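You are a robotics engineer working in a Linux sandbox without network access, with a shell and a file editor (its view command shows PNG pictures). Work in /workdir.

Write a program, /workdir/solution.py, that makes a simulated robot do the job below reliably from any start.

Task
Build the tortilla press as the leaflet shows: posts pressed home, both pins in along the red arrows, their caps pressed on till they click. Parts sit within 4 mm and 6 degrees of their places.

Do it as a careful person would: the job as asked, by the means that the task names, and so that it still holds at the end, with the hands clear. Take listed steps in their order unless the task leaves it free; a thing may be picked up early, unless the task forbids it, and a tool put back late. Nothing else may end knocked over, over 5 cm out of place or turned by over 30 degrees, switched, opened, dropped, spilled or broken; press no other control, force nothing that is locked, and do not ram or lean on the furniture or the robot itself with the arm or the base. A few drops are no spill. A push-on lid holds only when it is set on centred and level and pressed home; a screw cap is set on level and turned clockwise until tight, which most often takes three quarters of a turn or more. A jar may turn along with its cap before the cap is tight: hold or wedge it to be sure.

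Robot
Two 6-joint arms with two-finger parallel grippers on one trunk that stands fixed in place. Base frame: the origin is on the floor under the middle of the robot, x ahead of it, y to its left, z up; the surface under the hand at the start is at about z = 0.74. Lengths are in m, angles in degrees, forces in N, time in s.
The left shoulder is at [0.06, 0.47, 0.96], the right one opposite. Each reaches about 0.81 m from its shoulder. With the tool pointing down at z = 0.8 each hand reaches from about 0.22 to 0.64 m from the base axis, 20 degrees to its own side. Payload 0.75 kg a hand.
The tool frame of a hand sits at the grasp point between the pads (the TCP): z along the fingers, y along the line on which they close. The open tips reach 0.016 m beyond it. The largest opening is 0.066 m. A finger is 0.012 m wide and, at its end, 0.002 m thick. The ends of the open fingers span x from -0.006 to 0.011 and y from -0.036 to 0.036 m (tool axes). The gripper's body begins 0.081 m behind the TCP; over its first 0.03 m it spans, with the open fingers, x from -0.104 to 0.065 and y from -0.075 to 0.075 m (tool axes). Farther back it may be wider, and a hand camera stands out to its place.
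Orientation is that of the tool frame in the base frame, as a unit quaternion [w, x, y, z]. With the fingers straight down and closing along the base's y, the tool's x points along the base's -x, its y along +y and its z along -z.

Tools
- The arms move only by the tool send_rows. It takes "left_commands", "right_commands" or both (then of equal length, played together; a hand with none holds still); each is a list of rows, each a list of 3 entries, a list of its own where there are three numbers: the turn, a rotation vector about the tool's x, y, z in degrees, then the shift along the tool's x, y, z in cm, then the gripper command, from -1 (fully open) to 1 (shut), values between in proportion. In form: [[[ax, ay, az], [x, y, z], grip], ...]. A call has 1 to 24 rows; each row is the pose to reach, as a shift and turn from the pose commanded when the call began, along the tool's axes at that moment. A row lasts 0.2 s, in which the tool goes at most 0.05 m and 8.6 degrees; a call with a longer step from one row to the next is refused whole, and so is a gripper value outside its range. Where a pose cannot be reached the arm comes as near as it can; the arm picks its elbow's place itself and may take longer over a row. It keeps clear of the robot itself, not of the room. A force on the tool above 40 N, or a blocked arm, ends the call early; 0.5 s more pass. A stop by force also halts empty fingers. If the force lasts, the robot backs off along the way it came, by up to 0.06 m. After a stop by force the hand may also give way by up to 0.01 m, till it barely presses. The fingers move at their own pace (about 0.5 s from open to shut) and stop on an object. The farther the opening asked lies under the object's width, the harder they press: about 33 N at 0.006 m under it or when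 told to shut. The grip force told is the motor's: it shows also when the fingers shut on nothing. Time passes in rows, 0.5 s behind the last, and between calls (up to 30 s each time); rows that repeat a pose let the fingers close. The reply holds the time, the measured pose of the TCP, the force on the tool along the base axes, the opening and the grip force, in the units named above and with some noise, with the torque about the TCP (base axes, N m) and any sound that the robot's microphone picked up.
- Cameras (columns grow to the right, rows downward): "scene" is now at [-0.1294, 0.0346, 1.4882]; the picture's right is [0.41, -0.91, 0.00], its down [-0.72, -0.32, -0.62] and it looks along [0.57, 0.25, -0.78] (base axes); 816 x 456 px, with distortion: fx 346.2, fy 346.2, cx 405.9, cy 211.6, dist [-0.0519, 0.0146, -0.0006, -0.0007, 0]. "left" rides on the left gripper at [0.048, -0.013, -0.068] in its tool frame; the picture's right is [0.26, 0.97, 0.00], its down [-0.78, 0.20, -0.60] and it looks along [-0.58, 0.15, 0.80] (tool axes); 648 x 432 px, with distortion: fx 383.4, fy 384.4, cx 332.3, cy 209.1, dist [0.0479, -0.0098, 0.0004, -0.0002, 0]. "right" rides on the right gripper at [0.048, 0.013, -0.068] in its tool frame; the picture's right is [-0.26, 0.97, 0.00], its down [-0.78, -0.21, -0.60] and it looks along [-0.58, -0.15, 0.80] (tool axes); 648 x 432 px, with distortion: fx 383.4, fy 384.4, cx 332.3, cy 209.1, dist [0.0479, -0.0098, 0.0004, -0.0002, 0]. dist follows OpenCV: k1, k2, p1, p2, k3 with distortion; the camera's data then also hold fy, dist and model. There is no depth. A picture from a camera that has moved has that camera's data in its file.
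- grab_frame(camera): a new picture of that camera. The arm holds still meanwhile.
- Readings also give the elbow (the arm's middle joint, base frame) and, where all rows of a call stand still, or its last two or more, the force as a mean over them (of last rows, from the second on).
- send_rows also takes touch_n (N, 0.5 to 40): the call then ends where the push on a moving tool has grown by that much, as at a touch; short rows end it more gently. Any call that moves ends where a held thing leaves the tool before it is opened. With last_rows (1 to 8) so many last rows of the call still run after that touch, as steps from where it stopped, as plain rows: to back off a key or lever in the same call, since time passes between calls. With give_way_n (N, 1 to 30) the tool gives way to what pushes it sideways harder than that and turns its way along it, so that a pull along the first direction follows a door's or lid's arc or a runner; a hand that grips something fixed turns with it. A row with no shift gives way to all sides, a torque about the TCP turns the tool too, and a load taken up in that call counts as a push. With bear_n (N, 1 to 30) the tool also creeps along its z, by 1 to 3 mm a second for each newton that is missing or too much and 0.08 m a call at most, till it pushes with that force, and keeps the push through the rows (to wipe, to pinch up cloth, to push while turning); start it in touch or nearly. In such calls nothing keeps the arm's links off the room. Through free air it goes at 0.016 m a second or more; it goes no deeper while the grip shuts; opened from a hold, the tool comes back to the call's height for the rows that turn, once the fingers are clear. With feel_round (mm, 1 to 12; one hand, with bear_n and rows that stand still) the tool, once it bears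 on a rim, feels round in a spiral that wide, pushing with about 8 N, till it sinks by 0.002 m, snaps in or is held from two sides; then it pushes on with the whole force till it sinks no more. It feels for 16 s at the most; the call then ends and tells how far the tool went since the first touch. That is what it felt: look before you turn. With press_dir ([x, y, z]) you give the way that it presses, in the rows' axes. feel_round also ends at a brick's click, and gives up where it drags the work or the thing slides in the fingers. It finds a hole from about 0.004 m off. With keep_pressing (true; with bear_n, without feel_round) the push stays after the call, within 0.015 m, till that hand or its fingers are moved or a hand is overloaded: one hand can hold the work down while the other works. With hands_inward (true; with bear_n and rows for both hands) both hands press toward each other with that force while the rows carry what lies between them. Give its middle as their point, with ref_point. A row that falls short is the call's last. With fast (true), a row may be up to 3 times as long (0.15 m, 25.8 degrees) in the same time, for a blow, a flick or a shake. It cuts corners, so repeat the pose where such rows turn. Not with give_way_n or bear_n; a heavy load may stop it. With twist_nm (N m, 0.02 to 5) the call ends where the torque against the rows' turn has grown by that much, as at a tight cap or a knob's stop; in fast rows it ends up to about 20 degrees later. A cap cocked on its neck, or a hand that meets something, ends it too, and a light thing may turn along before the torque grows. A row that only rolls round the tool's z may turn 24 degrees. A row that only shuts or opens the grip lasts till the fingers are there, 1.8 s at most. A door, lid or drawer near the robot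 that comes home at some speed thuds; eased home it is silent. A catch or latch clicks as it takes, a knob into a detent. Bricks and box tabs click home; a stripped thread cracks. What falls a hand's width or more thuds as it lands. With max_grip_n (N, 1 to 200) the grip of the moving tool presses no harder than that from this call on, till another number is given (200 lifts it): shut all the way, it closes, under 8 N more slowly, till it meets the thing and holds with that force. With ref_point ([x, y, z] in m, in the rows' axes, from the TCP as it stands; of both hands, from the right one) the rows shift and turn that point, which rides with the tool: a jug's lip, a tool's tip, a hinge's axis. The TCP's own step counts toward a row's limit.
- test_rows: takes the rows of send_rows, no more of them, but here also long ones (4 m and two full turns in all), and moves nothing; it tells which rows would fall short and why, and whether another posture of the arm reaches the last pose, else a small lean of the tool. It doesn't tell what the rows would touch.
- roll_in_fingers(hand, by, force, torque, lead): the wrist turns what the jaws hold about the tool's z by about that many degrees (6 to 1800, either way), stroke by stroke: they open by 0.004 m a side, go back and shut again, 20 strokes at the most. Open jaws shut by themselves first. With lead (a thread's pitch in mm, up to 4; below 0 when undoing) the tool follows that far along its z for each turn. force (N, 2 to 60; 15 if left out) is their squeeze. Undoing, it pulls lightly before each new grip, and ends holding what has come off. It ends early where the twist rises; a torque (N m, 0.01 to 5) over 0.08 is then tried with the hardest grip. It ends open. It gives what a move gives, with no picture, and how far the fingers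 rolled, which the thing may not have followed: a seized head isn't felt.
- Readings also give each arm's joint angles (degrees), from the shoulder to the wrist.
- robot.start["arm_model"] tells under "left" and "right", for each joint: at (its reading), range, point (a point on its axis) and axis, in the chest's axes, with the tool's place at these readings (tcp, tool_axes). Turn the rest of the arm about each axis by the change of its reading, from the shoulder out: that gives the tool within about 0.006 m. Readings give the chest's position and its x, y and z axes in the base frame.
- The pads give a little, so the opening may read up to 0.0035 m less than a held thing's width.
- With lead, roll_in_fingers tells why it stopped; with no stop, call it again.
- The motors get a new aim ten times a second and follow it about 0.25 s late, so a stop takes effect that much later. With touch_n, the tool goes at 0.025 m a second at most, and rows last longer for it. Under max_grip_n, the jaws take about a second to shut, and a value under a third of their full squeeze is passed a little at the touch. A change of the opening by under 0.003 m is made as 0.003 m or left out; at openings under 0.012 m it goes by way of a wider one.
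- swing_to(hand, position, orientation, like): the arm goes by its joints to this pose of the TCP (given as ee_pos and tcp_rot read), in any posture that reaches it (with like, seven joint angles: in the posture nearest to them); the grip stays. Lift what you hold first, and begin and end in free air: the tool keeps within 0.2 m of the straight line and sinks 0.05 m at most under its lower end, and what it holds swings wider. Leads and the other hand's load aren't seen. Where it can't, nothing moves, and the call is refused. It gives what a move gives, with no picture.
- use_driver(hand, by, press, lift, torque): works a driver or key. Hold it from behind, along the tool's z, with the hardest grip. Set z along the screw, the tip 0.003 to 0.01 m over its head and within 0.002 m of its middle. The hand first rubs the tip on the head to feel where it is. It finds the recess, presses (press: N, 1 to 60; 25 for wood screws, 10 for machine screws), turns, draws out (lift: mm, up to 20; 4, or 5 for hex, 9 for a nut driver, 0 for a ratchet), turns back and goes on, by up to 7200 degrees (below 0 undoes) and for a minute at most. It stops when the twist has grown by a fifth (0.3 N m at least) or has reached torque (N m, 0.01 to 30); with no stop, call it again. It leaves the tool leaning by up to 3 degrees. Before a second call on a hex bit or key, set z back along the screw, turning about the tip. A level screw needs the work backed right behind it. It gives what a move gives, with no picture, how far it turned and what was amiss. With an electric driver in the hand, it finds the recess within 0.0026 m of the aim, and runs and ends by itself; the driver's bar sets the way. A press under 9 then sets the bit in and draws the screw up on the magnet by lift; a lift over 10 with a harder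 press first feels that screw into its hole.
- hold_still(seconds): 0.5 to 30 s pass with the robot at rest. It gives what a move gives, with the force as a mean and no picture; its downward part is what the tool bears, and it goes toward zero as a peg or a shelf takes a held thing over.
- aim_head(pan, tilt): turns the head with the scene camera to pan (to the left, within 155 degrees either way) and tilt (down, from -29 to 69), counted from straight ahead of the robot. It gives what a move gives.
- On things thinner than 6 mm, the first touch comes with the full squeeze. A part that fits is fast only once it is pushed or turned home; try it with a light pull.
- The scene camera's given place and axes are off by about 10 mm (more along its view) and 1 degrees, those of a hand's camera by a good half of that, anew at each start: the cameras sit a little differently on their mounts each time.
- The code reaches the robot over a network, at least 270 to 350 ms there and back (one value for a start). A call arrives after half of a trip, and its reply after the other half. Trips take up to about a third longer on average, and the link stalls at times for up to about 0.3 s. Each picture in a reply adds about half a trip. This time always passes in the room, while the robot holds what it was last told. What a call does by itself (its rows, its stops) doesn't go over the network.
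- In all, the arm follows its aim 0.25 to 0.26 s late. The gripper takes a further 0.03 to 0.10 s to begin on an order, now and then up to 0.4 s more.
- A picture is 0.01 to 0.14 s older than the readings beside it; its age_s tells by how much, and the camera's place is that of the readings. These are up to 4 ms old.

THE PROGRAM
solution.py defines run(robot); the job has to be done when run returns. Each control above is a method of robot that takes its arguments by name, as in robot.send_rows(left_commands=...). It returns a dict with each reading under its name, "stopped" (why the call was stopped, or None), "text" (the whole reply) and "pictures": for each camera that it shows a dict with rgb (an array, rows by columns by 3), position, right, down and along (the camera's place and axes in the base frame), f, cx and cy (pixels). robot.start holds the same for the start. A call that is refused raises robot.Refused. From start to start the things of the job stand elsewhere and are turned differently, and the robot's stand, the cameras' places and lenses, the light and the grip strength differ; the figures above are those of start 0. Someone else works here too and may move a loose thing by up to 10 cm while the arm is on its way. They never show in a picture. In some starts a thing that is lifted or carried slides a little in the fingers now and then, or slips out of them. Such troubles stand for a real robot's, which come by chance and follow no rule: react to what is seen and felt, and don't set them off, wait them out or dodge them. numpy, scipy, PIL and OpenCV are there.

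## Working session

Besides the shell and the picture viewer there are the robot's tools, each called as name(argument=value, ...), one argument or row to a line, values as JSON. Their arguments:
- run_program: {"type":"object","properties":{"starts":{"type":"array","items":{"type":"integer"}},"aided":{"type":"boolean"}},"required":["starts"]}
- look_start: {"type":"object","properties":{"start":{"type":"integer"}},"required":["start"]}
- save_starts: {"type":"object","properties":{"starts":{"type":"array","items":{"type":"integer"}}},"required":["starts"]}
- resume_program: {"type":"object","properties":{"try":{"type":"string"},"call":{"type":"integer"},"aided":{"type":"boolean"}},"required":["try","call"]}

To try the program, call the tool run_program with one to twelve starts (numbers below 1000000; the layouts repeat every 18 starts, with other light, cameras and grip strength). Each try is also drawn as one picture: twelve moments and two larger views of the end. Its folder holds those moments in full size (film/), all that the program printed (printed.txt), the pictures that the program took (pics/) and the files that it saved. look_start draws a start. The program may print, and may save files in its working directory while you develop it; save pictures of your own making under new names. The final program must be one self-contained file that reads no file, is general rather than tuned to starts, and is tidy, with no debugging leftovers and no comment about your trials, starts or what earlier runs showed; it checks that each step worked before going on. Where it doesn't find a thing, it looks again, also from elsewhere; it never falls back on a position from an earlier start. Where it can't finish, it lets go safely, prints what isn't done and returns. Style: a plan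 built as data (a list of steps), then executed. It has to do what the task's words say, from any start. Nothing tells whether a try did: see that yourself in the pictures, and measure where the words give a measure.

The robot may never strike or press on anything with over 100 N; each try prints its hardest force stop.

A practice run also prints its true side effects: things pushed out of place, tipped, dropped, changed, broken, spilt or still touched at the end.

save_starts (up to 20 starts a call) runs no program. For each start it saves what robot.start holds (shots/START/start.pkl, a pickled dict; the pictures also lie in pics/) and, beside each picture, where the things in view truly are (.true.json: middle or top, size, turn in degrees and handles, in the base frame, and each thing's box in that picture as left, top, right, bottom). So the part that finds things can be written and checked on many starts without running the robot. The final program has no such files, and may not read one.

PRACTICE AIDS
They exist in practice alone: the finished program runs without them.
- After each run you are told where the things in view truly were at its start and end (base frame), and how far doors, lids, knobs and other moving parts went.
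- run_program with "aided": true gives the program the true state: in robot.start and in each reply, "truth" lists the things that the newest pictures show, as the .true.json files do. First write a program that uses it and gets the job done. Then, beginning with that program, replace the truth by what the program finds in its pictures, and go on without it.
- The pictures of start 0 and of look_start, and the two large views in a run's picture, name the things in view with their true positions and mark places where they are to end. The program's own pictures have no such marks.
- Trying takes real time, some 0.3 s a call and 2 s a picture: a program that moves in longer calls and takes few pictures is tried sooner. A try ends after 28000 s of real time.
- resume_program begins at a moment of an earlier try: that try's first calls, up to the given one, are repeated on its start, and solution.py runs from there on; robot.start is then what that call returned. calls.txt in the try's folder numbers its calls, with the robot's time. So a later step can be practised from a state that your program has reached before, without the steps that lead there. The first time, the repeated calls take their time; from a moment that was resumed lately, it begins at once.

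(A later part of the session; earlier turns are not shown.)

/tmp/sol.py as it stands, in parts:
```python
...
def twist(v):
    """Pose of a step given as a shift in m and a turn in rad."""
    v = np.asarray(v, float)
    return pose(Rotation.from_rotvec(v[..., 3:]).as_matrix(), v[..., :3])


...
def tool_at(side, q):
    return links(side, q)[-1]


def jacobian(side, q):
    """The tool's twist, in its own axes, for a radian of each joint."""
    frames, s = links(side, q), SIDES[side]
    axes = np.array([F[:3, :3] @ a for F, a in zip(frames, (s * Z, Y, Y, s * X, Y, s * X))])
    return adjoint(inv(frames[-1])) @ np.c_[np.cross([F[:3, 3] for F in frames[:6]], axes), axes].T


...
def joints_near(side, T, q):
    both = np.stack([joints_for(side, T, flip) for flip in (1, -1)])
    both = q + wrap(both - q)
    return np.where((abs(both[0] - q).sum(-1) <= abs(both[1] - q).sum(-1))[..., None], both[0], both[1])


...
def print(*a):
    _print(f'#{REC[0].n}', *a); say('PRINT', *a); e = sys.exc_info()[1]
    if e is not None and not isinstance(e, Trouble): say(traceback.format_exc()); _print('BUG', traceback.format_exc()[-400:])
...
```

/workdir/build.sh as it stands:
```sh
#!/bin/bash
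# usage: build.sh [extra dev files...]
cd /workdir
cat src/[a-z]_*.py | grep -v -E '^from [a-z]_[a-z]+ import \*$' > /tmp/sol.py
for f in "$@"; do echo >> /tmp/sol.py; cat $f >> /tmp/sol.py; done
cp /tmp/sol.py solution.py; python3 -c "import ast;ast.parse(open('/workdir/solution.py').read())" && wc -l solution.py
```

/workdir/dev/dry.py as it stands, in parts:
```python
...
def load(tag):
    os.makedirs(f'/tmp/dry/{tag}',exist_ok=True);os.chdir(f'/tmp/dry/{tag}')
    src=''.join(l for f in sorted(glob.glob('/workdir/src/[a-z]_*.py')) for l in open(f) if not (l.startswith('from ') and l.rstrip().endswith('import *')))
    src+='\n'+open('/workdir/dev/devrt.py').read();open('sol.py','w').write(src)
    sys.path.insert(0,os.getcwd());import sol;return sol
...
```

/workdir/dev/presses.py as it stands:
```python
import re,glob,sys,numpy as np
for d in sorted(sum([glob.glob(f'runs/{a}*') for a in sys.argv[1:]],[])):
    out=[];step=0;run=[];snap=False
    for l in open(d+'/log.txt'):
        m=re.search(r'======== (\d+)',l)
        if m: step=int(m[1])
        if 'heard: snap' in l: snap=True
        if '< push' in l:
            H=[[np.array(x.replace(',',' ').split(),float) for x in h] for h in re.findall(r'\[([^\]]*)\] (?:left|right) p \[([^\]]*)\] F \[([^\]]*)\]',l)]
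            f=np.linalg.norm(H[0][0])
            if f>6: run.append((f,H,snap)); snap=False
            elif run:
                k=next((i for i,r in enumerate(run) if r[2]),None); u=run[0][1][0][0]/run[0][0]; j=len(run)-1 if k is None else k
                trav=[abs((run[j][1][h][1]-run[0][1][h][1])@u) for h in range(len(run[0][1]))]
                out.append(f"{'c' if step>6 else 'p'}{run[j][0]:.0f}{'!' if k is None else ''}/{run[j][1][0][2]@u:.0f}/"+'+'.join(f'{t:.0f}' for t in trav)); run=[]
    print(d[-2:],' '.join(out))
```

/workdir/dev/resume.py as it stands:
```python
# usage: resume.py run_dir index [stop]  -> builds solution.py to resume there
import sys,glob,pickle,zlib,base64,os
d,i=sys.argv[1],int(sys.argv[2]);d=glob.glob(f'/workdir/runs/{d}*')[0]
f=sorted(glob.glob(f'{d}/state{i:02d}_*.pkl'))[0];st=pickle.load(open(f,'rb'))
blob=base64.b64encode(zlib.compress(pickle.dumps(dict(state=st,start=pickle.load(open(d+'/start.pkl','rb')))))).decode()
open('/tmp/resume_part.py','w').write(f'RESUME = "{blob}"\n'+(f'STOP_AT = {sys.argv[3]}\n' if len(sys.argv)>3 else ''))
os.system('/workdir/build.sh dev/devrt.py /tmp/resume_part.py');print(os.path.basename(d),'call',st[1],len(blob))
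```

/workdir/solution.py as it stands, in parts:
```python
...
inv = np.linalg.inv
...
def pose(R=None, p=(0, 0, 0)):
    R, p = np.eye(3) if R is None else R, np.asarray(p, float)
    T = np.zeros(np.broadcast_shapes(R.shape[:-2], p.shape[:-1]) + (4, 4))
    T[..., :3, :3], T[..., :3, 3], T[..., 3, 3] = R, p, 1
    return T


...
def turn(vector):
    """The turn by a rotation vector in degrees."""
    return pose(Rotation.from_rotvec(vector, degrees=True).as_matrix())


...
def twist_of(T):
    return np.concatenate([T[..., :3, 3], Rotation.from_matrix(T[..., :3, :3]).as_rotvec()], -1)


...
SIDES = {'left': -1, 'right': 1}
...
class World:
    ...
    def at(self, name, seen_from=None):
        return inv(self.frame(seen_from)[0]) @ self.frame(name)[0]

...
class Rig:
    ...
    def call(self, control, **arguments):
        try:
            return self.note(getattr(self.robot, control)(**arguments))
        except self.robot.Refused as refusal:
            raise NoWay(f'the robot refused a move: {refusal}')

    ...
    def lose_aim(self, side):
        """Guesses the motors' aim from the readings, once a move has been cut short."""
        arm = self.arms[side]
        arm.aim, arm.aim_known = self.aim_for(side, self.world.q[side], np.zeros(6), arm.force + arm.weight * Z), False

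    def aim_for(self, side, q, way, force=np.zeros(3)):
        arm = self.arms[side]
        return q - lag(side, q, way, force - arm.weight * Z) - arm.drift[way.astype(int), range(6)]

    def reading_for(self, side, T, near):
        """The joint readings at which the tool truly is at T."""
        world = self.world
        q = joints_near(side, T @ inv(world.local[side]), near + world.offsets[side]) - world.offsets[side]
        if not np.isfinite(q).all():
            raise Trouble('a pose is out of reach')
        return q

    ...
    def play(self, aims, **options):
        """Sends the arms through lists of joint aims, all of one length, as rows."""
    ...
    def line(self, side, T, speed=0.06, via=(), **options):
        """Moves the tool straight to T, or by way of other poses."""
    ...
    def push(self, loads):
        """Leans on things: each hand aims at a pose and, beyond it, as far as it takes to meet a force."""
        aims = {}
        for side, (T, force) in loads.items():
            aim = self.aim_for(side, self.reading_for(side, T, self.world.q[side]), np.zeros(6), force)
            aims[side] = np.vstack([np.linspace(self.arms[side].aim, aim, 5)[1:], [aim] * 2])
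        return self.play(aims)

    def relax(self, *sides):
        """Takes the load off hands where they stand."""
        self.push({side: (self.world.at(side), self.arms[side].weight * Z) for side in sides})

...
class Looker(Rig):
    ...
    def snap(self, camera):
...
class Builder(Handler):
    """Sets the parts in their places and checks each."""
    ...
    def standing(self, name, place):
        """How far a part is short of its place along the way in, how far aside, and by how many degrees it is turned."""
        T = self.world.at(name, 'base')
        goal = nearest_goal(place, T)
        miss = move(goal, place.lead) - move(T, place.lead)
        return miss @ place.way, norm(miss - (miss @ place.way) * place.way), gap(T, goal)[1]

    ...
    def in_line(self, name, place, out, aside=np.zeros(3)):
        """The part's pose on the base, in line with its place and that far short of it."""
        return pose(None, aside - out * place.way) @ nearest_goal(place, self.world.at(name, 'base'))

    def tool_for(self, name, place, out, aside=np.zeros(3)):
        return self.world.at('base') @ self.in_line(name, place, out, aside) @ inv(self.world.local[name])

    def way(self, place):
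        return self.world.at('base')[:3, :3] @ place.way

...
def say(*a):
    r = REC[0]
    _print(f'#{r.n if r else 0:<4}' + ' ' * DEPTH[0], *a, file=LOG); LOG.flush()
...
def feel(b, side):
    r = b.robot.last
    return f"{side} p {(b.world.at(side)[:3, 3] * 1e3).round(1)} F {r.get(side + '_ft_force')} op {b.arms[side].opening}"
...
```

resume_program(
  try="013_start76",
  call=419,
  aided=true,
)

```text
start 76: the program ran to its end; ended at 896 s after 66 calls; force stops 3, the hardest at 40 N; side effects: press hinge post0 is still touched; press hinge pin is still touched; press hinge pin cap is still touched; picture: runs/014_start76/film.png
truly, at the start (base frame, m): tortilla press base middle [0.42, -0.069, 0.757], turned -89.0 degrees; press plate middle [0.418, 0.137, 0.761], turned -82.0 degrees; lever middle [0.415, 0.313, 0.751], turned -77.0 degrees; steel pin middle [0.288, -0.318, 0.757], turned 5.0 degrees; steel pin middle [0.24, -0.323, 0.757], turned 5.0 degrees; short post middle [0.401, -0.259, 0.75], turned -74.0 degrees; short post middle [0.563, -0.38, 0.75], turned -147.0 degrees; tall post middle [0.493, -0.225, 0.75], turned -7.0 degrees; tall post middle [0.416, -0.407, 0.75], turned -109.0 degrees; red cap middle [0.296, -0.412, 0.756], turned 5.0 degrees; red cap middle [0.249, -0.416, 0.756], turned 5.0 degrees; pin rest middle [0.267, -0.346, 0.748], turned -85.0 degrees
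truly, at the end (base frame, m): tortilla press base middle [0.428, -0.053, 0.757], turned -85.0 degrees; press plate middle [0.448, -0.05, 0.795], turned -85.0 degrees; lever middle [0.415, 0.313, 0.751], turned -77.0 degrees; steel pin middle [0.539, -0.04, 0.805], turned -175.0 degrees; steel pin middle [0.24, -0.323, 0.757], turned 5.0 degrees; short post middle [0.536, -0.014, 0.788], turned -85.0 degrees; short post middle [0.542, -0.072, 0.788], turned -84.0 degrees; tall post middle [0.313, -0.035, 0.799], turned -85.0 degrees; tall post middle [0.319, -0.092, 0.799], turned -85.0 degrees; red cap middle [0.545, -0.092, 0.804], turned 7.0 degrees; red cap middle [0.247, -0.416, 0.756], turned 5.0 degrees; leaflet middle [0.741, -0.101, 0.873], turned -87.0 degrees; pin rest middle [0.266, -0.347, 0.748], turned -85.0 degrees
```

```bash
cd /workdir; grep -E 'START|INWARD|AFTER|push|STOPPED|TEXT|advance|elbow' runs/014_start76/log.txt | sed -E 's/ +/ /g' | cut -c1-330 | tail -50; python3 - <<'E'
import pickle
L=pickle.load(open('/workdir/runs/014_start76/log.pkl','rb'))
for n,k,r in L:
    if k.get('hands_inward'): print(k['bear_n'], r['text'][:1500]); break
E
```

```text
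#458 < advance (0 2) met 0.0 out 0.4 aside 0.5 deg 0.1 [-0.4 0.6 -0. -0. -0. -0.1] left p [494.8 20.3 814.3] F [0.2, 2.2, -0.7] op 0.0206 
#464 < advance (0.005 0.5) met 2.1 out 5.8 aside 0.6 deg 0.2 [ 5.8 -0.5 -0.4 -0. -0.1 -0.2] right p [508.9 -96. 819.1] F [-5.0, -2.6, -0.8] op 0.021 
#467 < advance (0.002) met 0.0 out 2.0 aside 1.1 deg 0.1 [ 2. -0.2 1.1 0. 0.1 -0. ] right p [508.6 -92.4 820.5] F [-4.9, -2.2, -3.0] op 0.021 
#467 START left p [494.8 19.7 814.4] F [-0.5, 3.3, 0.3] op 0.0206 mean None | right p [508.6 -92.4 820.5] F [-4.9, -2.2, -3.0] op 0.021 mean None t=858.1 None
#468 < push [ 1. -8. -0.] right p [508.6 -92.1 820.6] F [-2.0, -7.6, -1.4] op 0.021 | [-1. 8. 0.] left p [494.6 19.8 814.3] F [-0.9, 10.3, -0.1] op 0.0206 
#469 < push [ 1. -14. -0.] right p [508.3 -91.7 820.6] F [6.5, -13.0, -0.3] op 0.021 | [-1. 14. 0.] left p [494.7 19.9 814.3] F [-2.0, 17.5, 0.3] op 0.0206 
#470 < push [ 2. -20. -0.] right p [508.3 -91.4 820.7] F [-1.7, -23.0, -1.8] op 0.021 | [-2. 20. 0.] left p [494.4 20.3 814.3] F [-0.7, 22.6, 0.0] op 0.0206 
#471 < push [ 3. -26. -0.] right p [508.4 -91.4 820.7] F [-0.3, -25.9, -2.7] op 0.021 | [-3. 26. 0.] left p [494.4 20.1 814.4] F [-2.8, 27.3, -0.6] op 0.0206 
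#472 < push [ 3. -32. -0.] right p [508.5 -91.4 820.7] F [2.1, -28.1, -2.6] op 0.021 | [-3. 32. 0.] left p [494.4 19.9 814.8] F [-4.3, 31.4, -2.0] op 0.0206 
#473 < push [0. 0. 0.] left p [494.8 19.2 814.9] F [2.3, -2.6, -0.3] op 0.0206 | [0. 0. 0.] right p [508.4 -92.2 820.5] F [-2.9, -0.8, -0.8] op 0.021 
#474 INWARD 15 left p [502.9 16.4 814.2] F [-14.3, 22.7, 5.0] op 0.0206 mean [-13.2, 20.85, 4.63] | right p [517.2 -93.7 820.4] F [-8.1, -17.0, 1.7] op 0.021 mean [-10.03, -17.67, 1.13] t=876.1 None
#474 e: [-14.3, 22.7, 5.0] ; left_mean force: [-13.2, 20.85, 4.63] ; left_ft_torque: [0.23, 0.12, -0.08] ; left_opening: 0.0206 ; left_finger_force: 33.6 ; left_joint angles: [34.5, 48.4, 0.0, 83.4, 101.0, 34.3, -138.6] ; left_elbow: [0.2777, 0.3209, 1.1147] ; right_ee_pos: [0.5181, -0.0902, 0.8214] ; right_tcp_rot: [-0.244, 0.6
#475 AFTER left p [503. 16.4 814.2] F [-13.3, 22.2, 5.5] op 0.0206 mean [-14.14, 22.84, 5.67] | right p [517.3 -93.7 820.3] F [-7.0, -18.0, 1.9] op 0.021 mean [-7.0, -17.45, 2.46] t=877.4 None
#476 INWARD 22 left p [508.2 14.7 813.9] F [-17.2, 29.8, 7.0] op 0.0206 mean [-17.33, 29.21, 7.13] | right p [521.7 -94.5 820. ] F [-10.8, -25.8, 3.8] op 0.021 mean [-12.61, -25.05, 3.39] t=883.0 None
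#476 ce: [-17.2, 29.8, 7.0] ; left_mean force: [-17.33, 29.21, 7.13] ; left_ft_torque: [0.22, 0.19, -0.2] ; left_opening: 0.0206 ; left_finger_force: 32.8 ; left_joint angles: [34.5, 49.0, 0.0, 82.0, 100.1, 33.5, -137.5] ; left_elbow: [0.279, 0.3201, 1.112] ; right_ee_pos: [0.5226, -0.0909, 0.8211] ; right_tcp_rot: [-0.244, 0.67
#477 AFTER left p [508.4 14.6 813.8] F [-16.4, 28.9, 7.4] op 0.0206 mean [-16.34, 29.24, 7.07] | right p [521.9 -94.5 820. ] F [-11.0, -25.1, 4.0] op 0.021 mean [-10.99, -25.25, 3.54] t=884.4 None
#478 STOPPED stopped in row 5 (left hand): the force on the tool passed its limit at 40 N (the readings are from after the stop); the commanded pose is now the measured one
#478 INWARD 26 left p [511.6 13.8 813.9] F [-4.2, 3.7, 4.8] op 0.0206 mean [-16.68, 30.55, 6.73] | right p [524.8 -94.9 820. ] F [-0.9, -0.8, 2.1] op 0.021 mean [-13.62, -27.66, 3.41] t=886.1 None
#478 99.5, 33.1, -136.6] ; left_elbow: [0.2801, 0.319, 1.1101] ; right_ee_pos: [0.5257, -0.0913, 0.8211] ; right_tcp_rot: [-0.243, 0.67, -0.65, -0.262] ; right_ft_force: [-0.9, -0.8, 2.1] ; right_mean force: [-13.62, -27.66, 3.41] ; right_ft_torque: [-0.07, -0.04, -0.15] ; right_opening: 0.021 ; right_finger_force: 32.6 ; right_
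#479 AFTER left p [511.5 13.9 814. ] F [-3.2, 3.3, 3.0] op 0.0206 mean [-3.07, 2.85, 3.32] | right p [524.6 -94.9 819.9] F [2.5, 0.1, 1.5] op 0.021 mean [1.33, -0.34, 1.24] t=887.5 None
#480 STOPPED stopped in row 6 (left hand): the force on the tool passed its limit at 40 N (the readings are from after the stop); the commanded pose is now the measured one
#480 INWARD 30 left p [523.9 10.1 813.1] F [7.3, -4.6, 2.0] op 0.021 mean [-13.36, 17.9, 5.78] | right p [536.5 -96.9 818. ] F [7.5, 2.3, 3.2] op 0.021 mean [-9.69, -12.75, 1.97] t=889.3 None
#480 , 95.8, 31.5, -133.2] ; left_elbow: [0.2829, 0.3171, 1.103] ; right_ee_pos: [0.5373, -0.093, 0.8192] ; right_tcp_rot: [-0.24, 0.668, -0.658, -0.249] ; right_ft_force: [7.5, 2.3, 3.2] ; right_mean force: [-9.69, -12.75, 1.97] ; right_ft_torque: [-0.18, -0.14, -0.01] ; right_opening: 0.021 ; right_finger_force: 33.2 ; right_j
#481 AFTER left p [523.7 10.3 813.2] F [7.9, -4.6, 0.9] op 0.021 mean [7.62, -4.6, 0.99] | right p [536.3 -97. 818. ] F [7.8, 3.7, 1.3] op 0.021 mean [8.38, 2.86, 1.43] t=890.6 None
#482 STOPPED stopped in row 6 (left hand): the force on the tool passed its limit at 40 N (the readings are from after the stop); the commanded pose is now the measured one
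#482 INWARD 30 left p [532.5 6.8 812.8] F [5.6, -2.9, 1.3] op 0.021 mean [-8.52, 13.12, 4.78] | right p [544.5 -98.8 817.6] F [9.7, 1.9, 3.3] op 0.021 mean [-6.67, -9.78, 1.52] t=892.5 None
#482 91.7, 30.4, -129.7] ; left_elbow: [0.2849, 0.3151, 1.0979] ; right_ee_pos: [0.5453, -0.0947, 0.8189] ; right_tcp_rot: [-0.238, 0.671, -0.661, -0.236] ; right_ft_force: [9.7, 1.9, 3.3] ; right_mean force: [-6.67, -9.78, 1.52] ; right_ft_torque: [-0.17, 0.12, 0.23] ; right_opening: 0.021 ; right_finger_force: 32.9 ; right_joi
#483 AFTER left p [532.4 7. 812.8] F [5.7, -3.8, 1.5] op 0.021 mean [5.86, -3.37, 0.81] | right p [544.4 -98.8 817.7] F [8.8, 3.1, 2.0] op 0.021 mean [9.43, 2.88, 2.94] t=893.8 None
#484 < push [0. 0. 0.] left p [532.4 7.1 812.8] F [0.5, 0.8, -2.0] op 0.021 | [0. 0. 0.] right p [544.8 -99. 817.9] F [-7.6, -1.5, -1.9] op 0.021 
15 time: 876.1
left_ee_pos: [0.5129, 0.0254, 0.8208]
left_tcp_rot: [0.449, 0.595, 0.617, -0.253]
left_ft_force: [-14.3, 22.7, 5.0]
left_mean force: [-13.2, 20.85, 4.63]
left_ft_torque: [0.23, 0.12, -0.08]
left_opening: 0.0206
left_finger_force: 33.6
left_joint angles: [34.5, 48.4, 0.0, 83.4, 101.0, 34.3, -138.6]
left_elbow: [0.2777, 0.3209, 1.1147]
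right_ee_pos: [0.5181, -0.0902, 0.8214]
right_tcp_rot: [-0.244, 0.673, -0.644, -0.269]
right_ft_force: [-8.1, -17.0, 1.7]
right_mean force: [-10.03, -17.67, 1.13]
right_ft_torque: [-0.18, 0.04, 0.04]
right_opening: 0.021
right_finger_force: 33.6
right_joint angles: [27.7, 48.8, 0.0, 70.0, 50.3, 53.7, -93.3]
right_elbow: [0.2948, -0.3471, 1.113]
left joints allow a turn about the tool's z of: [30.0, -310.0]
right joints allow a turn about the tool's z of: [270.0, -80.0]
chest position: [-0.0004, 0.0, 0.9599]
chest axes: [[1.0, 0.0, 0.0005], [0.0, 1.0, -0.0001], [-0.0005, 0.0001, 1.0]]
head pan, tilt: [0.1, 53.0]
```

```bash
cd /workdir; cat > /tmp/t.py <<'E'
import sys;sys.path.insert(0,'/workdir/dev')
from dry import *
S=load('t');np.set_printoptions(suppress=True,precision=1,linewidth=220)
for run,a,b in (('013_start76',498,504),('013_start72',716,723),('013_start71',737,742)):
  L=pickle.load(open(f'/workdir/runs/{run}/log.pkl','rb'))
  for s in S.SIDES:
    q0=np.delete(L[a][2][s+'_joint angles'],2);T=S.tool_at(s,q0);print(run,s,q0)
    for i in range(a+1,b):
        n,k,r=L[i];rows=k.get(s+'_commands')
        if not rows: continue
        T=T@S.twist(np.r_[np.array(rows[-1][1])/100,np.radians(rows[-1][0])]);aim=S.joints_near(s,T,q0);q=np.delete(r[s+'_joint angles'],2)
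        R=S.tool_at(s,q)[:3,:3];W=np.r_[np.array(r.get(s+'_mean force') or r[s+'_ft_force'])@R,np.array(r[s+'_ft_torque'])@R]
        print('  ',i,'err',aim-q,'tau',-W@S.jacobian(s,q),'F',np.array(r.get(s+'_mean force') or r[s+'_ft_force']),'aim',T[:3,3]*1e3)
E
python3 /tmp/t.py
```

```text
013_start76 left [  29.    53.9   84.   110.4   55.7 -137.7]
   499 err [ 0.9 -0.2 -0.1 -0.   0.2 -0.1] tau [ 4.  -1.6 -1.2  0.1  0.8  0. ] F [ 2.   7.4 -2.2] aim [500.7  37.5 823.7]
   500 err [ 1.9 -0.3 -0.3  0.1  0.4  0. ] tau [ 6.7 -1.9 -2.6  0.4  1.   0.1] F [-0.6 15.7 -1.2] aim [494.1  29.2 826.6]
   501 err [ 2.8 -0.3 -0.5  0.2  0.7  0. ] tau [ 9.9 -2.3 -3.   0.2  1.4  0. ] F [ 1.5 21.3 -1.7] aim [487.4  21.  829.6]
   502 err [ 3.8 -0.5 -0.8  0.3  0.8 -0.1] tau [11.9 -3.2 -4.5  0.5  1.6  0. ] F [-0.8 27.6 -2.1] aim [480.5  13.  832.6]
   503 err [ 4.9 -0.6 -0.9  0.4  0.8  0.1] tau [12.8 -3.8 -5.4  0.8  1.7 -0. ] F [-2.3 31.  -2.3] aim [473.4   5.1 835.7]
013_start76 right [  19.7   57.    77.7   89.    69.1 -132.4]
   499 err [ 1.4  0.  -0.   0.3  0.1 -0.5] tau [ 4.1 -0.7 -0.3  0.2  0.5  0. ] F [ 2.6 -7.3 -1.2] aim [502.5 -98.5 811.5]
   500 err [ 2.6  0.  -0.2  0.3  0.2 -0. ] tau [ 7.2 -0.1 -1.   0.6  0.3  0. ] F [  0.2 -15.7   1.2] aim [494.9 -87.8 813.2]
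   501 err [ 3.9 -0.  -0.2  0.6  0.2 -0.4] tau [10.6 -0.3 -1.6  0.8  0.2 -0. ] F [  0.5 -23.4   1.5] aim [487.  -77.5 814.8]
   502 err [ 5.1 -0.1 -0.3  0.8  0.4 -0.3] tau [11.4 -1.5 -2.7  1.4  0.4 -0. ] F [ -1.7 -26.4   0.2] aim [479.1 -68.  816.5]
   503 err [ 6.3 -0.1 -0.2  1.1  0.5 -0.4] tau [13.  -2.  -2.4  1.3  1.   0. ] F [  1.6 -27.5  -1.5] aim [470.9 -58.8 818.2]
013_start72 left [  22.8   45.9   96.6  107.2   60.7 -143.9]
   717 err [ 1.  -0.1 -0.2  0.1  0.1 -0. ] tau [ 4.3 -0.5 -0.3 -0.3  0.9  0. ] F [ 2.9  7.4 -0.8] aim [487.5  98.  844.2]
   718 err [ 2.1 -0.2 -0.5  0.1  0.2  0.1] tau [ 6.3  0.  -1.5  0.   0.6 -0. ] F [-0.9 15.2  1.7] aim [482.2  89.6 846.6]
   719 err [ 3.  -0.1 -0.7  0.3  0.3  0.2] tau [ 9.6 -1.2 -2.6  0.1  1.2 -0. ] F [-0.3 22.4 -0.1] aim [476.7  81.7 849. ]
   720 err [ 3.9 -0.2 -0.8  0.7  0.5  0.2] tau [10.7 -1.2 -4.   0.6  1.   0. ] F [-4.5 28.2  1.2] aim [471.   74.1 851.4]
   721 err [ 5.  -0.3 -0.8  0.7  0.6 -0.2] tau [12.3 -1.9 -4.2  0.6  1.3 -0.1] F [-2.8 30.8 -0.2] aim [465.2  66.5 853.9]
   722 err [ 6.  -0.4 -1.   0.8  0.6  0.1] tau [13.  -2.1 -4.8  0.8  1.5 -0. ] F [-4.  33.4  0. ] aim [459.2  59.  856.3]
013_start72 right [ 29.6  53.8  84.2 -72.8 -60.2  -7.6]
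   717 err [ 1.1 -0.1 -0.1 -0.1 -0.2  0.3] tau [ 4.3 -1.6 -1.6  0.2 -0.7 -0. ] F [ 0.7 -9.4 -1.8] aim [476.6 -29.4 828.4]
   718 err [ 2.3 -0.2 -0.3 -0.2 -0.3  0.3] tau [ 7.7 -1.6 -2.1  0.2 -1.   0. ] F [  1.5 -16.7  -1.1] aim [467.9 -20.3 830.5]
   719 err [ 3.5 -0.2 -0.5 -0.1 -0.4  0.3] tau [10.5 -2.5 -3.9  0.6 -1.  -0. ] F [ -0.9 -25.6  -1.3] aim [459.  -11.4 832.6]
   720 err [ 4.7 -0.3 -0.5  0.1 -0.6  0.3] tau [12.  -3.1 -4.7  0.8 -1.2 -0. ] F [ -1.6 -29.5  -1.6] aim [450.   -2.9 834.7]
   721 err [ 5.9 -0.4 -0.4  0.6 -0.7 -0.3] tau [13.4 -3.1 -5.1  0.9 -1.2  0. ] F [ -1.9 -33.1  -1.2] aim [440.8   5.4 836.8]
   722 err [ 7.1 -0.5 -0.5  0.8 -0.9  0.2] tau [14.1 -3.8 -5.8  1.1 -1.4 -0. ] F [ -2.8 -35.4  -1.8] aim [431.4  13.4 839. ]
013_start71 left [ 44.9  46.2 119.2 -47.9 -79.6  -2.3]
013_start71 right [ 35.5  31.7 113.3  75.   63.8 -84. ]
   738 err [-0.1 -0.   0.  -0.1  0.1  0.1] tau [ 0.  -0.3 -0.2  0.1  0.1  0. ] F [ 0.  -0.2 -0.8] aim [ 279.5 -100.9  838.9]
   739 err [ 0.5  0.1 -0.4  0.5 -0.   0.3] tau [ 0.9  0.1 -2.1  1.1 -0.7  0. ] F [-3.1 -8.9  2.5] aim [280.9 -86.7 839.7]
```

```bash
cd /workdir; cat > dev/x_press.py <<'E'
def both_feel(b):
    r = b.robot.last
    return ' | '.join(f"{feel(b, s)}" for s in SIDES) + f" t={r.get('time')} {r.get('heard')}"
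_press = Builder.press
def wiggle(self, work, force, deg, roll, side_n):
    aims = {}
    a = np.radians(np.arange(1, 25) * 30)
    for k, (side, name, place) in enumerate(work):
        T = self.tool_for(name, place, self.standing(name, place)[0]); P = self.world.at('base') @ self.in_line(name, place, self.standing(name, place)[0])
        path = []
        for t in a:
            W = turn(np.array([roll * np.sin(2 * t), deg * np.cos(t), deg * np.sin(t)]) * (k == 0) + 1e-9)
            F = -force * self.way(place) + (k == 0) * side_n * (P[:3, 1] * np.cos(t) + P[:3, 2] * np.sin(t))
            path.append(self.aim_for(side, self.reading_for(side, P @ W @ inv(P) @ T, self.world.q[side]), np.zeros(6), F))
        aims[side] = np.array(path)
    self.play(aims); say('WIGGLE', force, deg, roll, side_n, both_feel(self))
def press(self, *work):
    if len(work) < 2: return _press(self, *work)
    say('START', both_feel(self))
    for force in (8, 14, 20, 26, 32):
        self.push({side: (self.tool_for(name, place, self.standing(name, place)[0]), -force * self.way(place)) for side, name, place in work})
        if 'snap' in self.heard: break
        if force < 14: continue
        for args in ((0, 8, 0), (3, 0, 0), (0, 0, 5)):
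            if 'snap' not in self.heard: wiggle(self, work, force, *args)
        self.snap('scene')
        if 'snap' in self.heard: break
    self.relax(*SIDES)
    self.snap('scene')
    raise SystemExit
Builder.press = press
E
python3 dev/resume.py 013_start76 8 && cat dev/x_press.py >> solution.py
```

```text
2734 solution.py
013_start76 call 419 2229100
```

resume_program(
  try="013_start76",
  call=419,
  aided=true,
)

```text
start 76: the program ran to its end; ended at 940 s after 69 calls; force stops 0; side effects: press hinge post0 is still touched; press hinge post1 is still touched; press hinge pin is still touched; press hinge pin cap is still touched; picture: runs/015_start76/film.png
truly, at the start (base frame, m): tortilla press base middle [0.42, -0.069, 0.757], turned -89.0 degrees; press plate middle [0.418, 0.137, 0.761], turned -82.0 degrees; lever middle [0.415, 0.313, 0.751], turned -77.0 degrees; steel pin middle [0.288, -0.318, 0.757], turned 5.0 degrees; steel pin middle [0.24, -0.323, 0.757], turned 5.0 degrees; short post middle [0.401, -0.259, 0.75], turned -74.0 degrees; short post middle [0.563, -0.38, 0.75], turned -147.0 degrees; tall post middle [0.493, -0.225, 0.75], turned -7.0 degrees; tall post middle [0.416, -0.407, 0.75], turned -109.0 degrees; red cap middle [0.296, -0.412, 0.756], turned 5.0 degrees; red cap middle [0.249, -0.416, 0.756], turned 5.0 degrees; pin rest middle [0.267, -0.346, 0.748], turned -85.0 degrees
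truly, at the end (base frame, m): tortilla press base middle [0.393, -0.049, 0.757], turned -85.0 degrees; press plate middle [0.414, -0.046, 0.795], turned -85.0 degrees; lever middle [0.415, 0.313, 0.751], turned -77.0 degrees; steel pin middle [0.505, -0.037, 0.806], turned -173.0 degrees; steel pin middle [0.24, -0.323, 0.757], turned 5.0 degrees; short post middle [0.502, -0.01, 0.788], turned -85.0 degrees; short post middle [0.507, -0.068, 0.788], turned -84.0 degrees; tall post middle [0.279, -0.03, 0.799], turned -85.0 degrees; tall post middle [0.284, -0.087, 0.799], turned -85.0 degrees; red cap middle [0.51, -0.089, 0.806], turned 8.0 degrees; red cap middle [0.248, -0.416, 0.756], turned 5.0 degrees; leaflet middle [0.741, -0.101, 0.873], turned -87.0 degrees; pin rest middle [0.266, -0.346, 0.748], turned -85.0 degrees
```

```bash
cd /workdir; d=$(ls -d runs/* | tail -1); echo $d; grep -E 'START|WIGGLE|push|STOPPED|TEXT|Error' $d/log.txt | sed -E 's/ +/ /g' | cut -c1-230 | tail -40
```

```text
runs/015_start76
#465 START left p [494.8 20. 815. ] F [-0.6, 2.6, 0.3] op 0.0206 | right p [508. -94.6 819.5] F [-0.6, -1.6, -0.9] op 0.0206 t=856.5 None
#466 < push [ 1. -8. -0.] right p [507.8 -92.8 820. ] F [-2.0, -8.1, -2.1] op 0.0206 | [-1. 8. 0.] left p [494.5 20. 814.9] F [0.7, 6.6, -0.8] op 0.0206 
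#467 < push [ 1. -14. -0.] right p [507.8 -92.5 820.2] F [1.3, -15.5, -2.9] op 0.0206 | [-1. 14. 0.] left p [494.5 20. 815. ] F [-2.4, 16.1, -0.2] op 0.0206 
#468 WIGGLE 14 0 8 0 left p [493.6 19.1 815.5] F [-1.2, 16.0, 0.0] op 0.0206 | right p [508.5 -91.8 818.2] F [8.1, -13.3, 3.3] op 0.0206 t=866.5 None
#469 WIGGLE 14 3 0 0 left p [493.6 18.6 815.8] F [-0.9, 14.2, -0.5] op 0.0206 | right p [507.2 -92.2 819.8] F [-2.6, -17.1, -4.3] op 0.0206 t=872.1 None
#470 WIGGLE 14 0 0 5 left p [493.7 18.3 815.7] F [-4.6, 18.8, 0.1] op 0.0206 | right p [507.3 -91.3 818.8] F [9.1, -14.5, 0.4] op 0.0206 t=877.8 None
#472 < push [ 2. -20. -0.] right p [507.2 -91.4 818.9] F [-2.8, -22.2, -2.3] op 0.0206 | [-2. 20. 0.] left p [493.8 18.3 815.8] F [-3.2, 25.3, -0.1] op 0.0206 
#473 WIGGLE 20 0 8 0 left p [493.5 17.6 815.8] F [-1.7, 22.5, -1.1] op 0.0206 | right p [508.2 -90.7 818.2] F [9.5, -17.5, 3.0] op 0.0206 t=886.0 None
#474 WIGGLE 20 3 0 0 left p [493.4 16.5 816.1] F [-3.0, 20.9, 0.1] op 0.0206 | right p [506.5 -89.7 820.5] F [-1.3, -21.5, -3.4] op 0.0206 t=891.7 None
#475 WIGGLE 20 0 0 5 left p [493.6 16.3 815.9] F [-6.0, 25.2, -0.4] op 0.0206 | right p [507.3 -89.2 820.2] F [6.2, -20.2, 0.8] op 0.0206 t=897.4 None
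#477 < push [ 3. -26. -0.] right p [507.3 -89.3 820.1] F [-2.2, -28.6, -2.3] op 0.0206 | [-3. 26. 0.] left p [493.7 16.2 815.9] F [-3.5, 29.9, 0.1] op 0.0206 
#478 WIGGLE 26 0 8 0 left p [493.9 15. 816. ] F [-1.0, 26.4, -1.8] op 0.0206 | right p [508.7 -90.4 819.1] F [6.1, -23.3, 4.6] op 0.0206 t=905.6 None
#479 WIGGLE 26 3 0 0 left p [493.8 13.6 816.2] F [-0.2, 25.1, -2.3] op 0.0206 | right p [508.1 -91.8 819.7] F [-1.7, -26.9, -4.4] op 0.0203 t=911.2 None
#480 WIGGLE 26 0 0 5 left p [494.2 13.1 816.1] F [-3.3, 30.4, -1.0] op 0.0206 | right p [508.5 -91.9 820. ] F [4.6, -23.3, -0.8] op 0.0203 t=916.9 None
#482 < push [ 3. -32. -0.] right p [508.3 -92.6 820.5] F [-4.4, -32.7, -4.3] op 0.0203 | [-3. 32. 0.] left p [494.2 12.8 816.5] F [-1.9, 30.0, -3.4] op 0.0206 
#483 WIGGLE 32 0 8 0 left p [495.4 12.5 816. ] F [2.2, 26.6, -4.7] op 0.0206 | right p [510. -93.1 819.5] F [8.5, -23.0, 2.3] op 0.0203 t=925.2 None
#484 WIGGLE 32 3 0 0 left p [495.4 11.9 816.5] F [0.6, 28.9, -2.2] op 0.0206 | right p [509.9 -94.1 820. ] F [-1.5, -31.0, -4.4] op 0.0203 t=930.9 None
#485 WIGGLE 32 0 0 5 left p [495.9 11.3 816.2] F [3.9, 26.9, -5.5] op 0.0206 | right p [510.7 -94. 819.8] F [17.2, -24.0, -0.6] op 0.0203 t=936.6 None
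#487 < push [0. 0. 0.] left p [496.1 11.2 816. ] F [2.8, -1.1, -3.5] op 0.0206 | [0. 0. 0.] right p [510.9 -95. 819.6] F [1.2, -1.0, -0.8] op 0.0203 
```

```bash
cd /workdir; python3 dev/presses.py 011 012 013 | sed -E 's/\/[0-9+]+( |$)/\1/g'
```

```text
36 p26/20
37 p14/9 p20/18 p14/9 p26/20 c20/20 c26/30
38 p26/20 p14/11 p37!/8 p14/6 p20/15 c37/1 c14/16
40 p26/22 p14/12 p26/20 p14/13 c20/21 c26/28
41 p26/20 p14/11 p20/16 p20/15 c20/25 c20/22
42 p14/11 p20/16 p26/20
43 p20/18 p14/10 p20/16 p20/16 c20/22 c20/23
44 p26/21
45 p8/4 p20/13 p20/18 p20/16 c20/24 c14/17
46 p20/15 p20/17 p20/15 p14/11 c20/23 c20/21
47 p14/7 p14/11 p20/14 p20/17 c14/15 c20/20
49 p14/12 p20/17 p26/20 p8/9 c20/24 c20/20
48 p26/22 p20/14 p26/21 p26/23 c14/18 c14/15
50 p20/15 p20/17 p20/17 p20/18 c32/27 c20/23
51 p26/21 p20/19 p14/12 p20/16 c20/22 c26/25
52 p20/17 p14/8 p26/24 p14/9 c20/22 c20/22
53 p20/18 p14/11 p14/6 p14/11 c20/23 c20/23
54 p14/10 p14/11 p26/24 p26/24 c20/26 c37!/32 c32/29
55 p20/16 p14/12 p26/21 p20/18 c20/25 c14/10
57 p26/18 p37!/1 p20/19 p20/18 p26/25 c26/28 c20/21
58 p20/15 p20/18 p26/20 p26/20 c20/22 c32/31
60 p20/16 p26/18 p20/13 p37!/3 p14/12 c20/21 c26/29
62 p8/4 p14/10 p14/11 p20/15
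65 p20/14 p14/10 p14/12 p14/9 c20/21 c32/31
56 p20/19 p20/21 p14/8 p26/22 c44!/1 c44!/0 c44!/2 c14/15
70 p14/8 p14/9 p20/19 p8/6 c20/23 c20/25
71 p20/16 p20/16 p14/12 p20/12 c44!/1 c20/24 c38/9
72 p8/4 p20/15 p14/10 p14/10 c14/15 c44!/1 c26/25
75 p20/14 p14/10 p20/15 p20/19 c14/19 c26/26
76 p26/22 p14/11 p14/9 p14/11 c44!/1 c44!/1 c44!/-1
78 p20/20 p20/16 p20/21 p14/11 c14/17 c44!/3 c20/21
80 p20/14 p20/19 p14/11 p26/26 c44/-0 c20/25
```

```bash
cd /workdir; cat > dev/x_press.py <<'E'
def both_feel(b):
    r = b.robot.last
    return ' | '.join(f"{feel(b, s)}" for s in SIDES) + f" t={r.get('time')} {r.get('heard')}"
_press = Builder.press
def ram(self, work, force, back, fast):
    here = {side: self.tool_for(name, place, self.standing(name, place)[0]) for side, name, place in work}
    for k, (side, name, place) in enumerate(work):
        if back[k]: self.line(side, pose(None, -back[k] * self.way(place)) @ here[side], free=False)
    say('BACK', both_feel(self))
    rows = {}; ends = {}
    for side, name, place in work:
        arm = self.arms[side]
        aim = ends[side] = self.aim_for(side, self.reading_for(side, here[side], self.world.q[side]), np.zeros(6), -force * self.way(place))
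        q = np.vstack([np.linspace(arm.aim, aim, 2 if fast else 3)[1:], [aim] * 2])
        rows[side + '_commands'] = [[np.degrees(v[3:]).tolist(), (100 * v[:3]).tolist(), arm.grip] for v in twist_of(inv(tool_at(side, arm.aim)) @ tool_at(side, q))]
    r = self.call('send_rows', **rows, **({'fast': True} if fast else {}))
    for s in SIDES:
        self.arms[s].aim = ends[s]
        if r['stopped']: self.lose_aim(s)
    say('RAM', force, back, fast, both_feel(self))
    self.relax(*SIDES)
def press(self, *work):
    if len(work) < 2: return _press(self, *work)
    say('START', both_feel(self))
    for force in (8, 14, 20, 26, 32):
        self.push({side: (self.tool_for(name, place, self.standing(name, place)[0]), -force * self.way(place)) for side, name, place in work})
        if 'snap' in self.heard: break
    self.relax(*SIDES)
    for args in ((32, (0.004, 0), False), (32, (0.007, 0), False), (32, (0.004, 0), True), (32, (0.007, 0), True), (32, (0.007, 0.007), True)):
        if 'snap' not in self.heard: ram(self, work, *args); self.snap('scene')
    raise SystemExit
Builder.press = press
E
python3 dev/resume.py 013_start76 8 && cat dev/x_press.py >> solution.py
```

```text
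2734 solution.py
013_start76 call 419 2229100
```

resume_program(
  try="013_start76",
  call=419,
  aided=true,
)

```text
start 76: the program ran to its end; ended at 889 s after 65 calls; force stops 0; side effects: press hinge pin is still touched; press hinge pin cap is still touched; picture: runs/016_start76/film.png
truly, at the start (base frame, m): tortilla press base middle [0.42, -0.069, 0.757], turned -89.0 degrees; press plate middle [0.418, 0.137, 0.761], turned -82.0 degrees; lever middle [0.415, 0.313, 0.751], turned -77.0 degrees; steel pin middle [0.288, -0.318, 0.757], turned 5.0 degrees; steel pin middle [0.24, -0.323, 0.757], turned 5.0 degrees; short post middle [0.401, -0.259, 0.75], turned -74.0 degrees; short post middle [0.563, -0.38, 0.75], turned -147.0 degrees; tall post middle [0.493, -0.225, 0.75], turned -7.0 degrees; tall post middle [0.416, -0.407, 0.75], turned -109.0 degrees; red cap middle [0.296, -0.412, 0.756], turned 5.0 degrees; red cap middle [0.249, -0.416, 0.756], turned 5.0 degrees; pin rest middle [0.267, -0.346, 0.748], turned -85.0 degrees
truly, at the end (base frame, m): tortilla press base middle [0.39, -0.046, 0.757], turned -84.0 degrees; press plate middle [0.411, -0.042, 0.795], turned -85.0 degrees; lever middle [0.415, 0.313, 0.751], turned -77.0 degrees; steel pin middle [0.501, -0.034, 0.806], turned -174.0 degrees; steel pin middle [0.24, -0.323, 0.757], turned 5.0 degrees; short post middle [0.499, -0.005, 0.788], turned -84.0 degrees; short post middle [0.504, -0.063, 0.788], turned -84.0 degrees; tall post middle [0.276, -0.028, 0.799], turned -84.0 degrees; tall post middle [0.282, -0.086, 0.799], turned -84.0 degrees; red cap middle [0.506, -0.084, 0.806], turned -4.0 degrees; red cap middle [0.248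, -0.416, 0.756], turned 5.0 degrees; leaflet middle [0.741, -0.101, 0.873], turned -87.0 degrees; pin rest middle [0.266, -0.346, 0.748], turned -85.0 degrees
```

```bash
cd /workdir; d=$(ls -d runs/* | tail -1); echo $d; grep -E 'START|RAM|BACK|push|STOPPED|TEXT|Error|REFUSED' $d/log.txt | sed -E 's/ +/ /g' | cut -c1-230 | tail -40
```

```text
runs/016_start76
#470 START left p [495.1 20. 814.5] F [-0.2, 4.9, -1.1] op 0.0206 | right p [508.8 -93.1 819.2] F [-0.2, -3.0, -1.0] op 0.0206 t=864.3 None
#471 < push [ 1. -8. -0.] right p [509. -92.6 819.4] F [6.2, -6.3, 0.4] op 0.0206 | [-1. 8. 0.] left p [494.7 20.2 814.1] F [-0.7, 9.0, 0.1] op 0.0206 
#472 < push [ 1. -14. -0.] right p [509. -92.2 819.1] F [6.7, -13.3, -0.8] op 0.0206 | [-1. 14. 0.] left p [494. 20.1 813.7] F [-4.1, 17.7, 0.4] op 0.0206 
#473 < push [ 2. -20. -0.] right p [508.9 -92.1 819. ] F [7.5, -18.3, 0.1] op 0.0206 | [-2. 20. 0.] left p [493.7 19.9 814. ] F [-4.7, 23.8, -0.2] op 0.0206 
#474 < push [ 3. -26. -0.] right p [508.9 -91.9 819.2] F [1.7, -24.9, -1.0] op 0.0206 | [-3. 26. 0.] left p [493.7 19.8 814.2] F [-5.6, 29.6, -0.2] op 0.0206 
#475 < push [ 3. -32. -0.] right p [509.3 -91.7 819.8] F [5.3, -27.2, -1.0] op 0.0206 | [-3. 32. 0.] left p [494. 19.9 814.6] F [-7.8, 33.6, -0.5] op 0.0206 
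#476 < push [0. 0. 0.] left p [494.4 19.7 814.6] F [1.7, -0.4, -0.7] op 0.0206 | [0. 0. 0.] right p [509.6 -92.7 819.6] F [-5.2, -2.4, -1.5] op 0.0206 
#477 BACK left p [494.5 19.8 814.7] F [1.7, 0.6, 0.6] op 0.0206 | right p [509.5 -95.1 819.3] F [4.1, 3.7, -1.4] op 0.0206 t=878.4 None
#478 RAM 32 (0.004, 0) False left p [494.3 19.6 815.2] F [-3.0, 30.1, -2.5] op 0.0206 | right p [507.9 -92.1 820. ] F [2.9, -27.1, -3.6] op 0.0206 t=880.1 None
#479 < push [0. 0. 0.] left p [494.5 19.2 815.2] F [1.0, -1.5, -0.6] op 0.0206 | [0. 0. 0.] right p [508.2 -93.1 819.9] F [-2.5, -1.3, -2.2] op 0.0206 
#481 BACK left p [494.5 19.3 815.3] F [2.7, -1.6, -0.5] op 0.0206 | right p [508.8 -99. 819.4] F [-3.1, -1.1, -1.2] op 0.0206 t=884.2 None
#482 TEXT heard: snap
#482 RAM 32 (0.007, 0) False left p [492.6 16.8 816.2] F [-2.8, 29.7, -3.2] op 0.0206 | right p [506.5 -93.7 820.7] F [-6.9, -33.2, -5.4] op 0.021 t=885.8 snap
#483 < push [0. 0. 0.] left p [492.7 16.4 815.9] F [4.6, -3.6, -3.8] op 0.0206 | [0. 0. 0.] right p [506.6 -94.1 820.3] F [4.7, 3.2, -4.6] op 0.0206 
```

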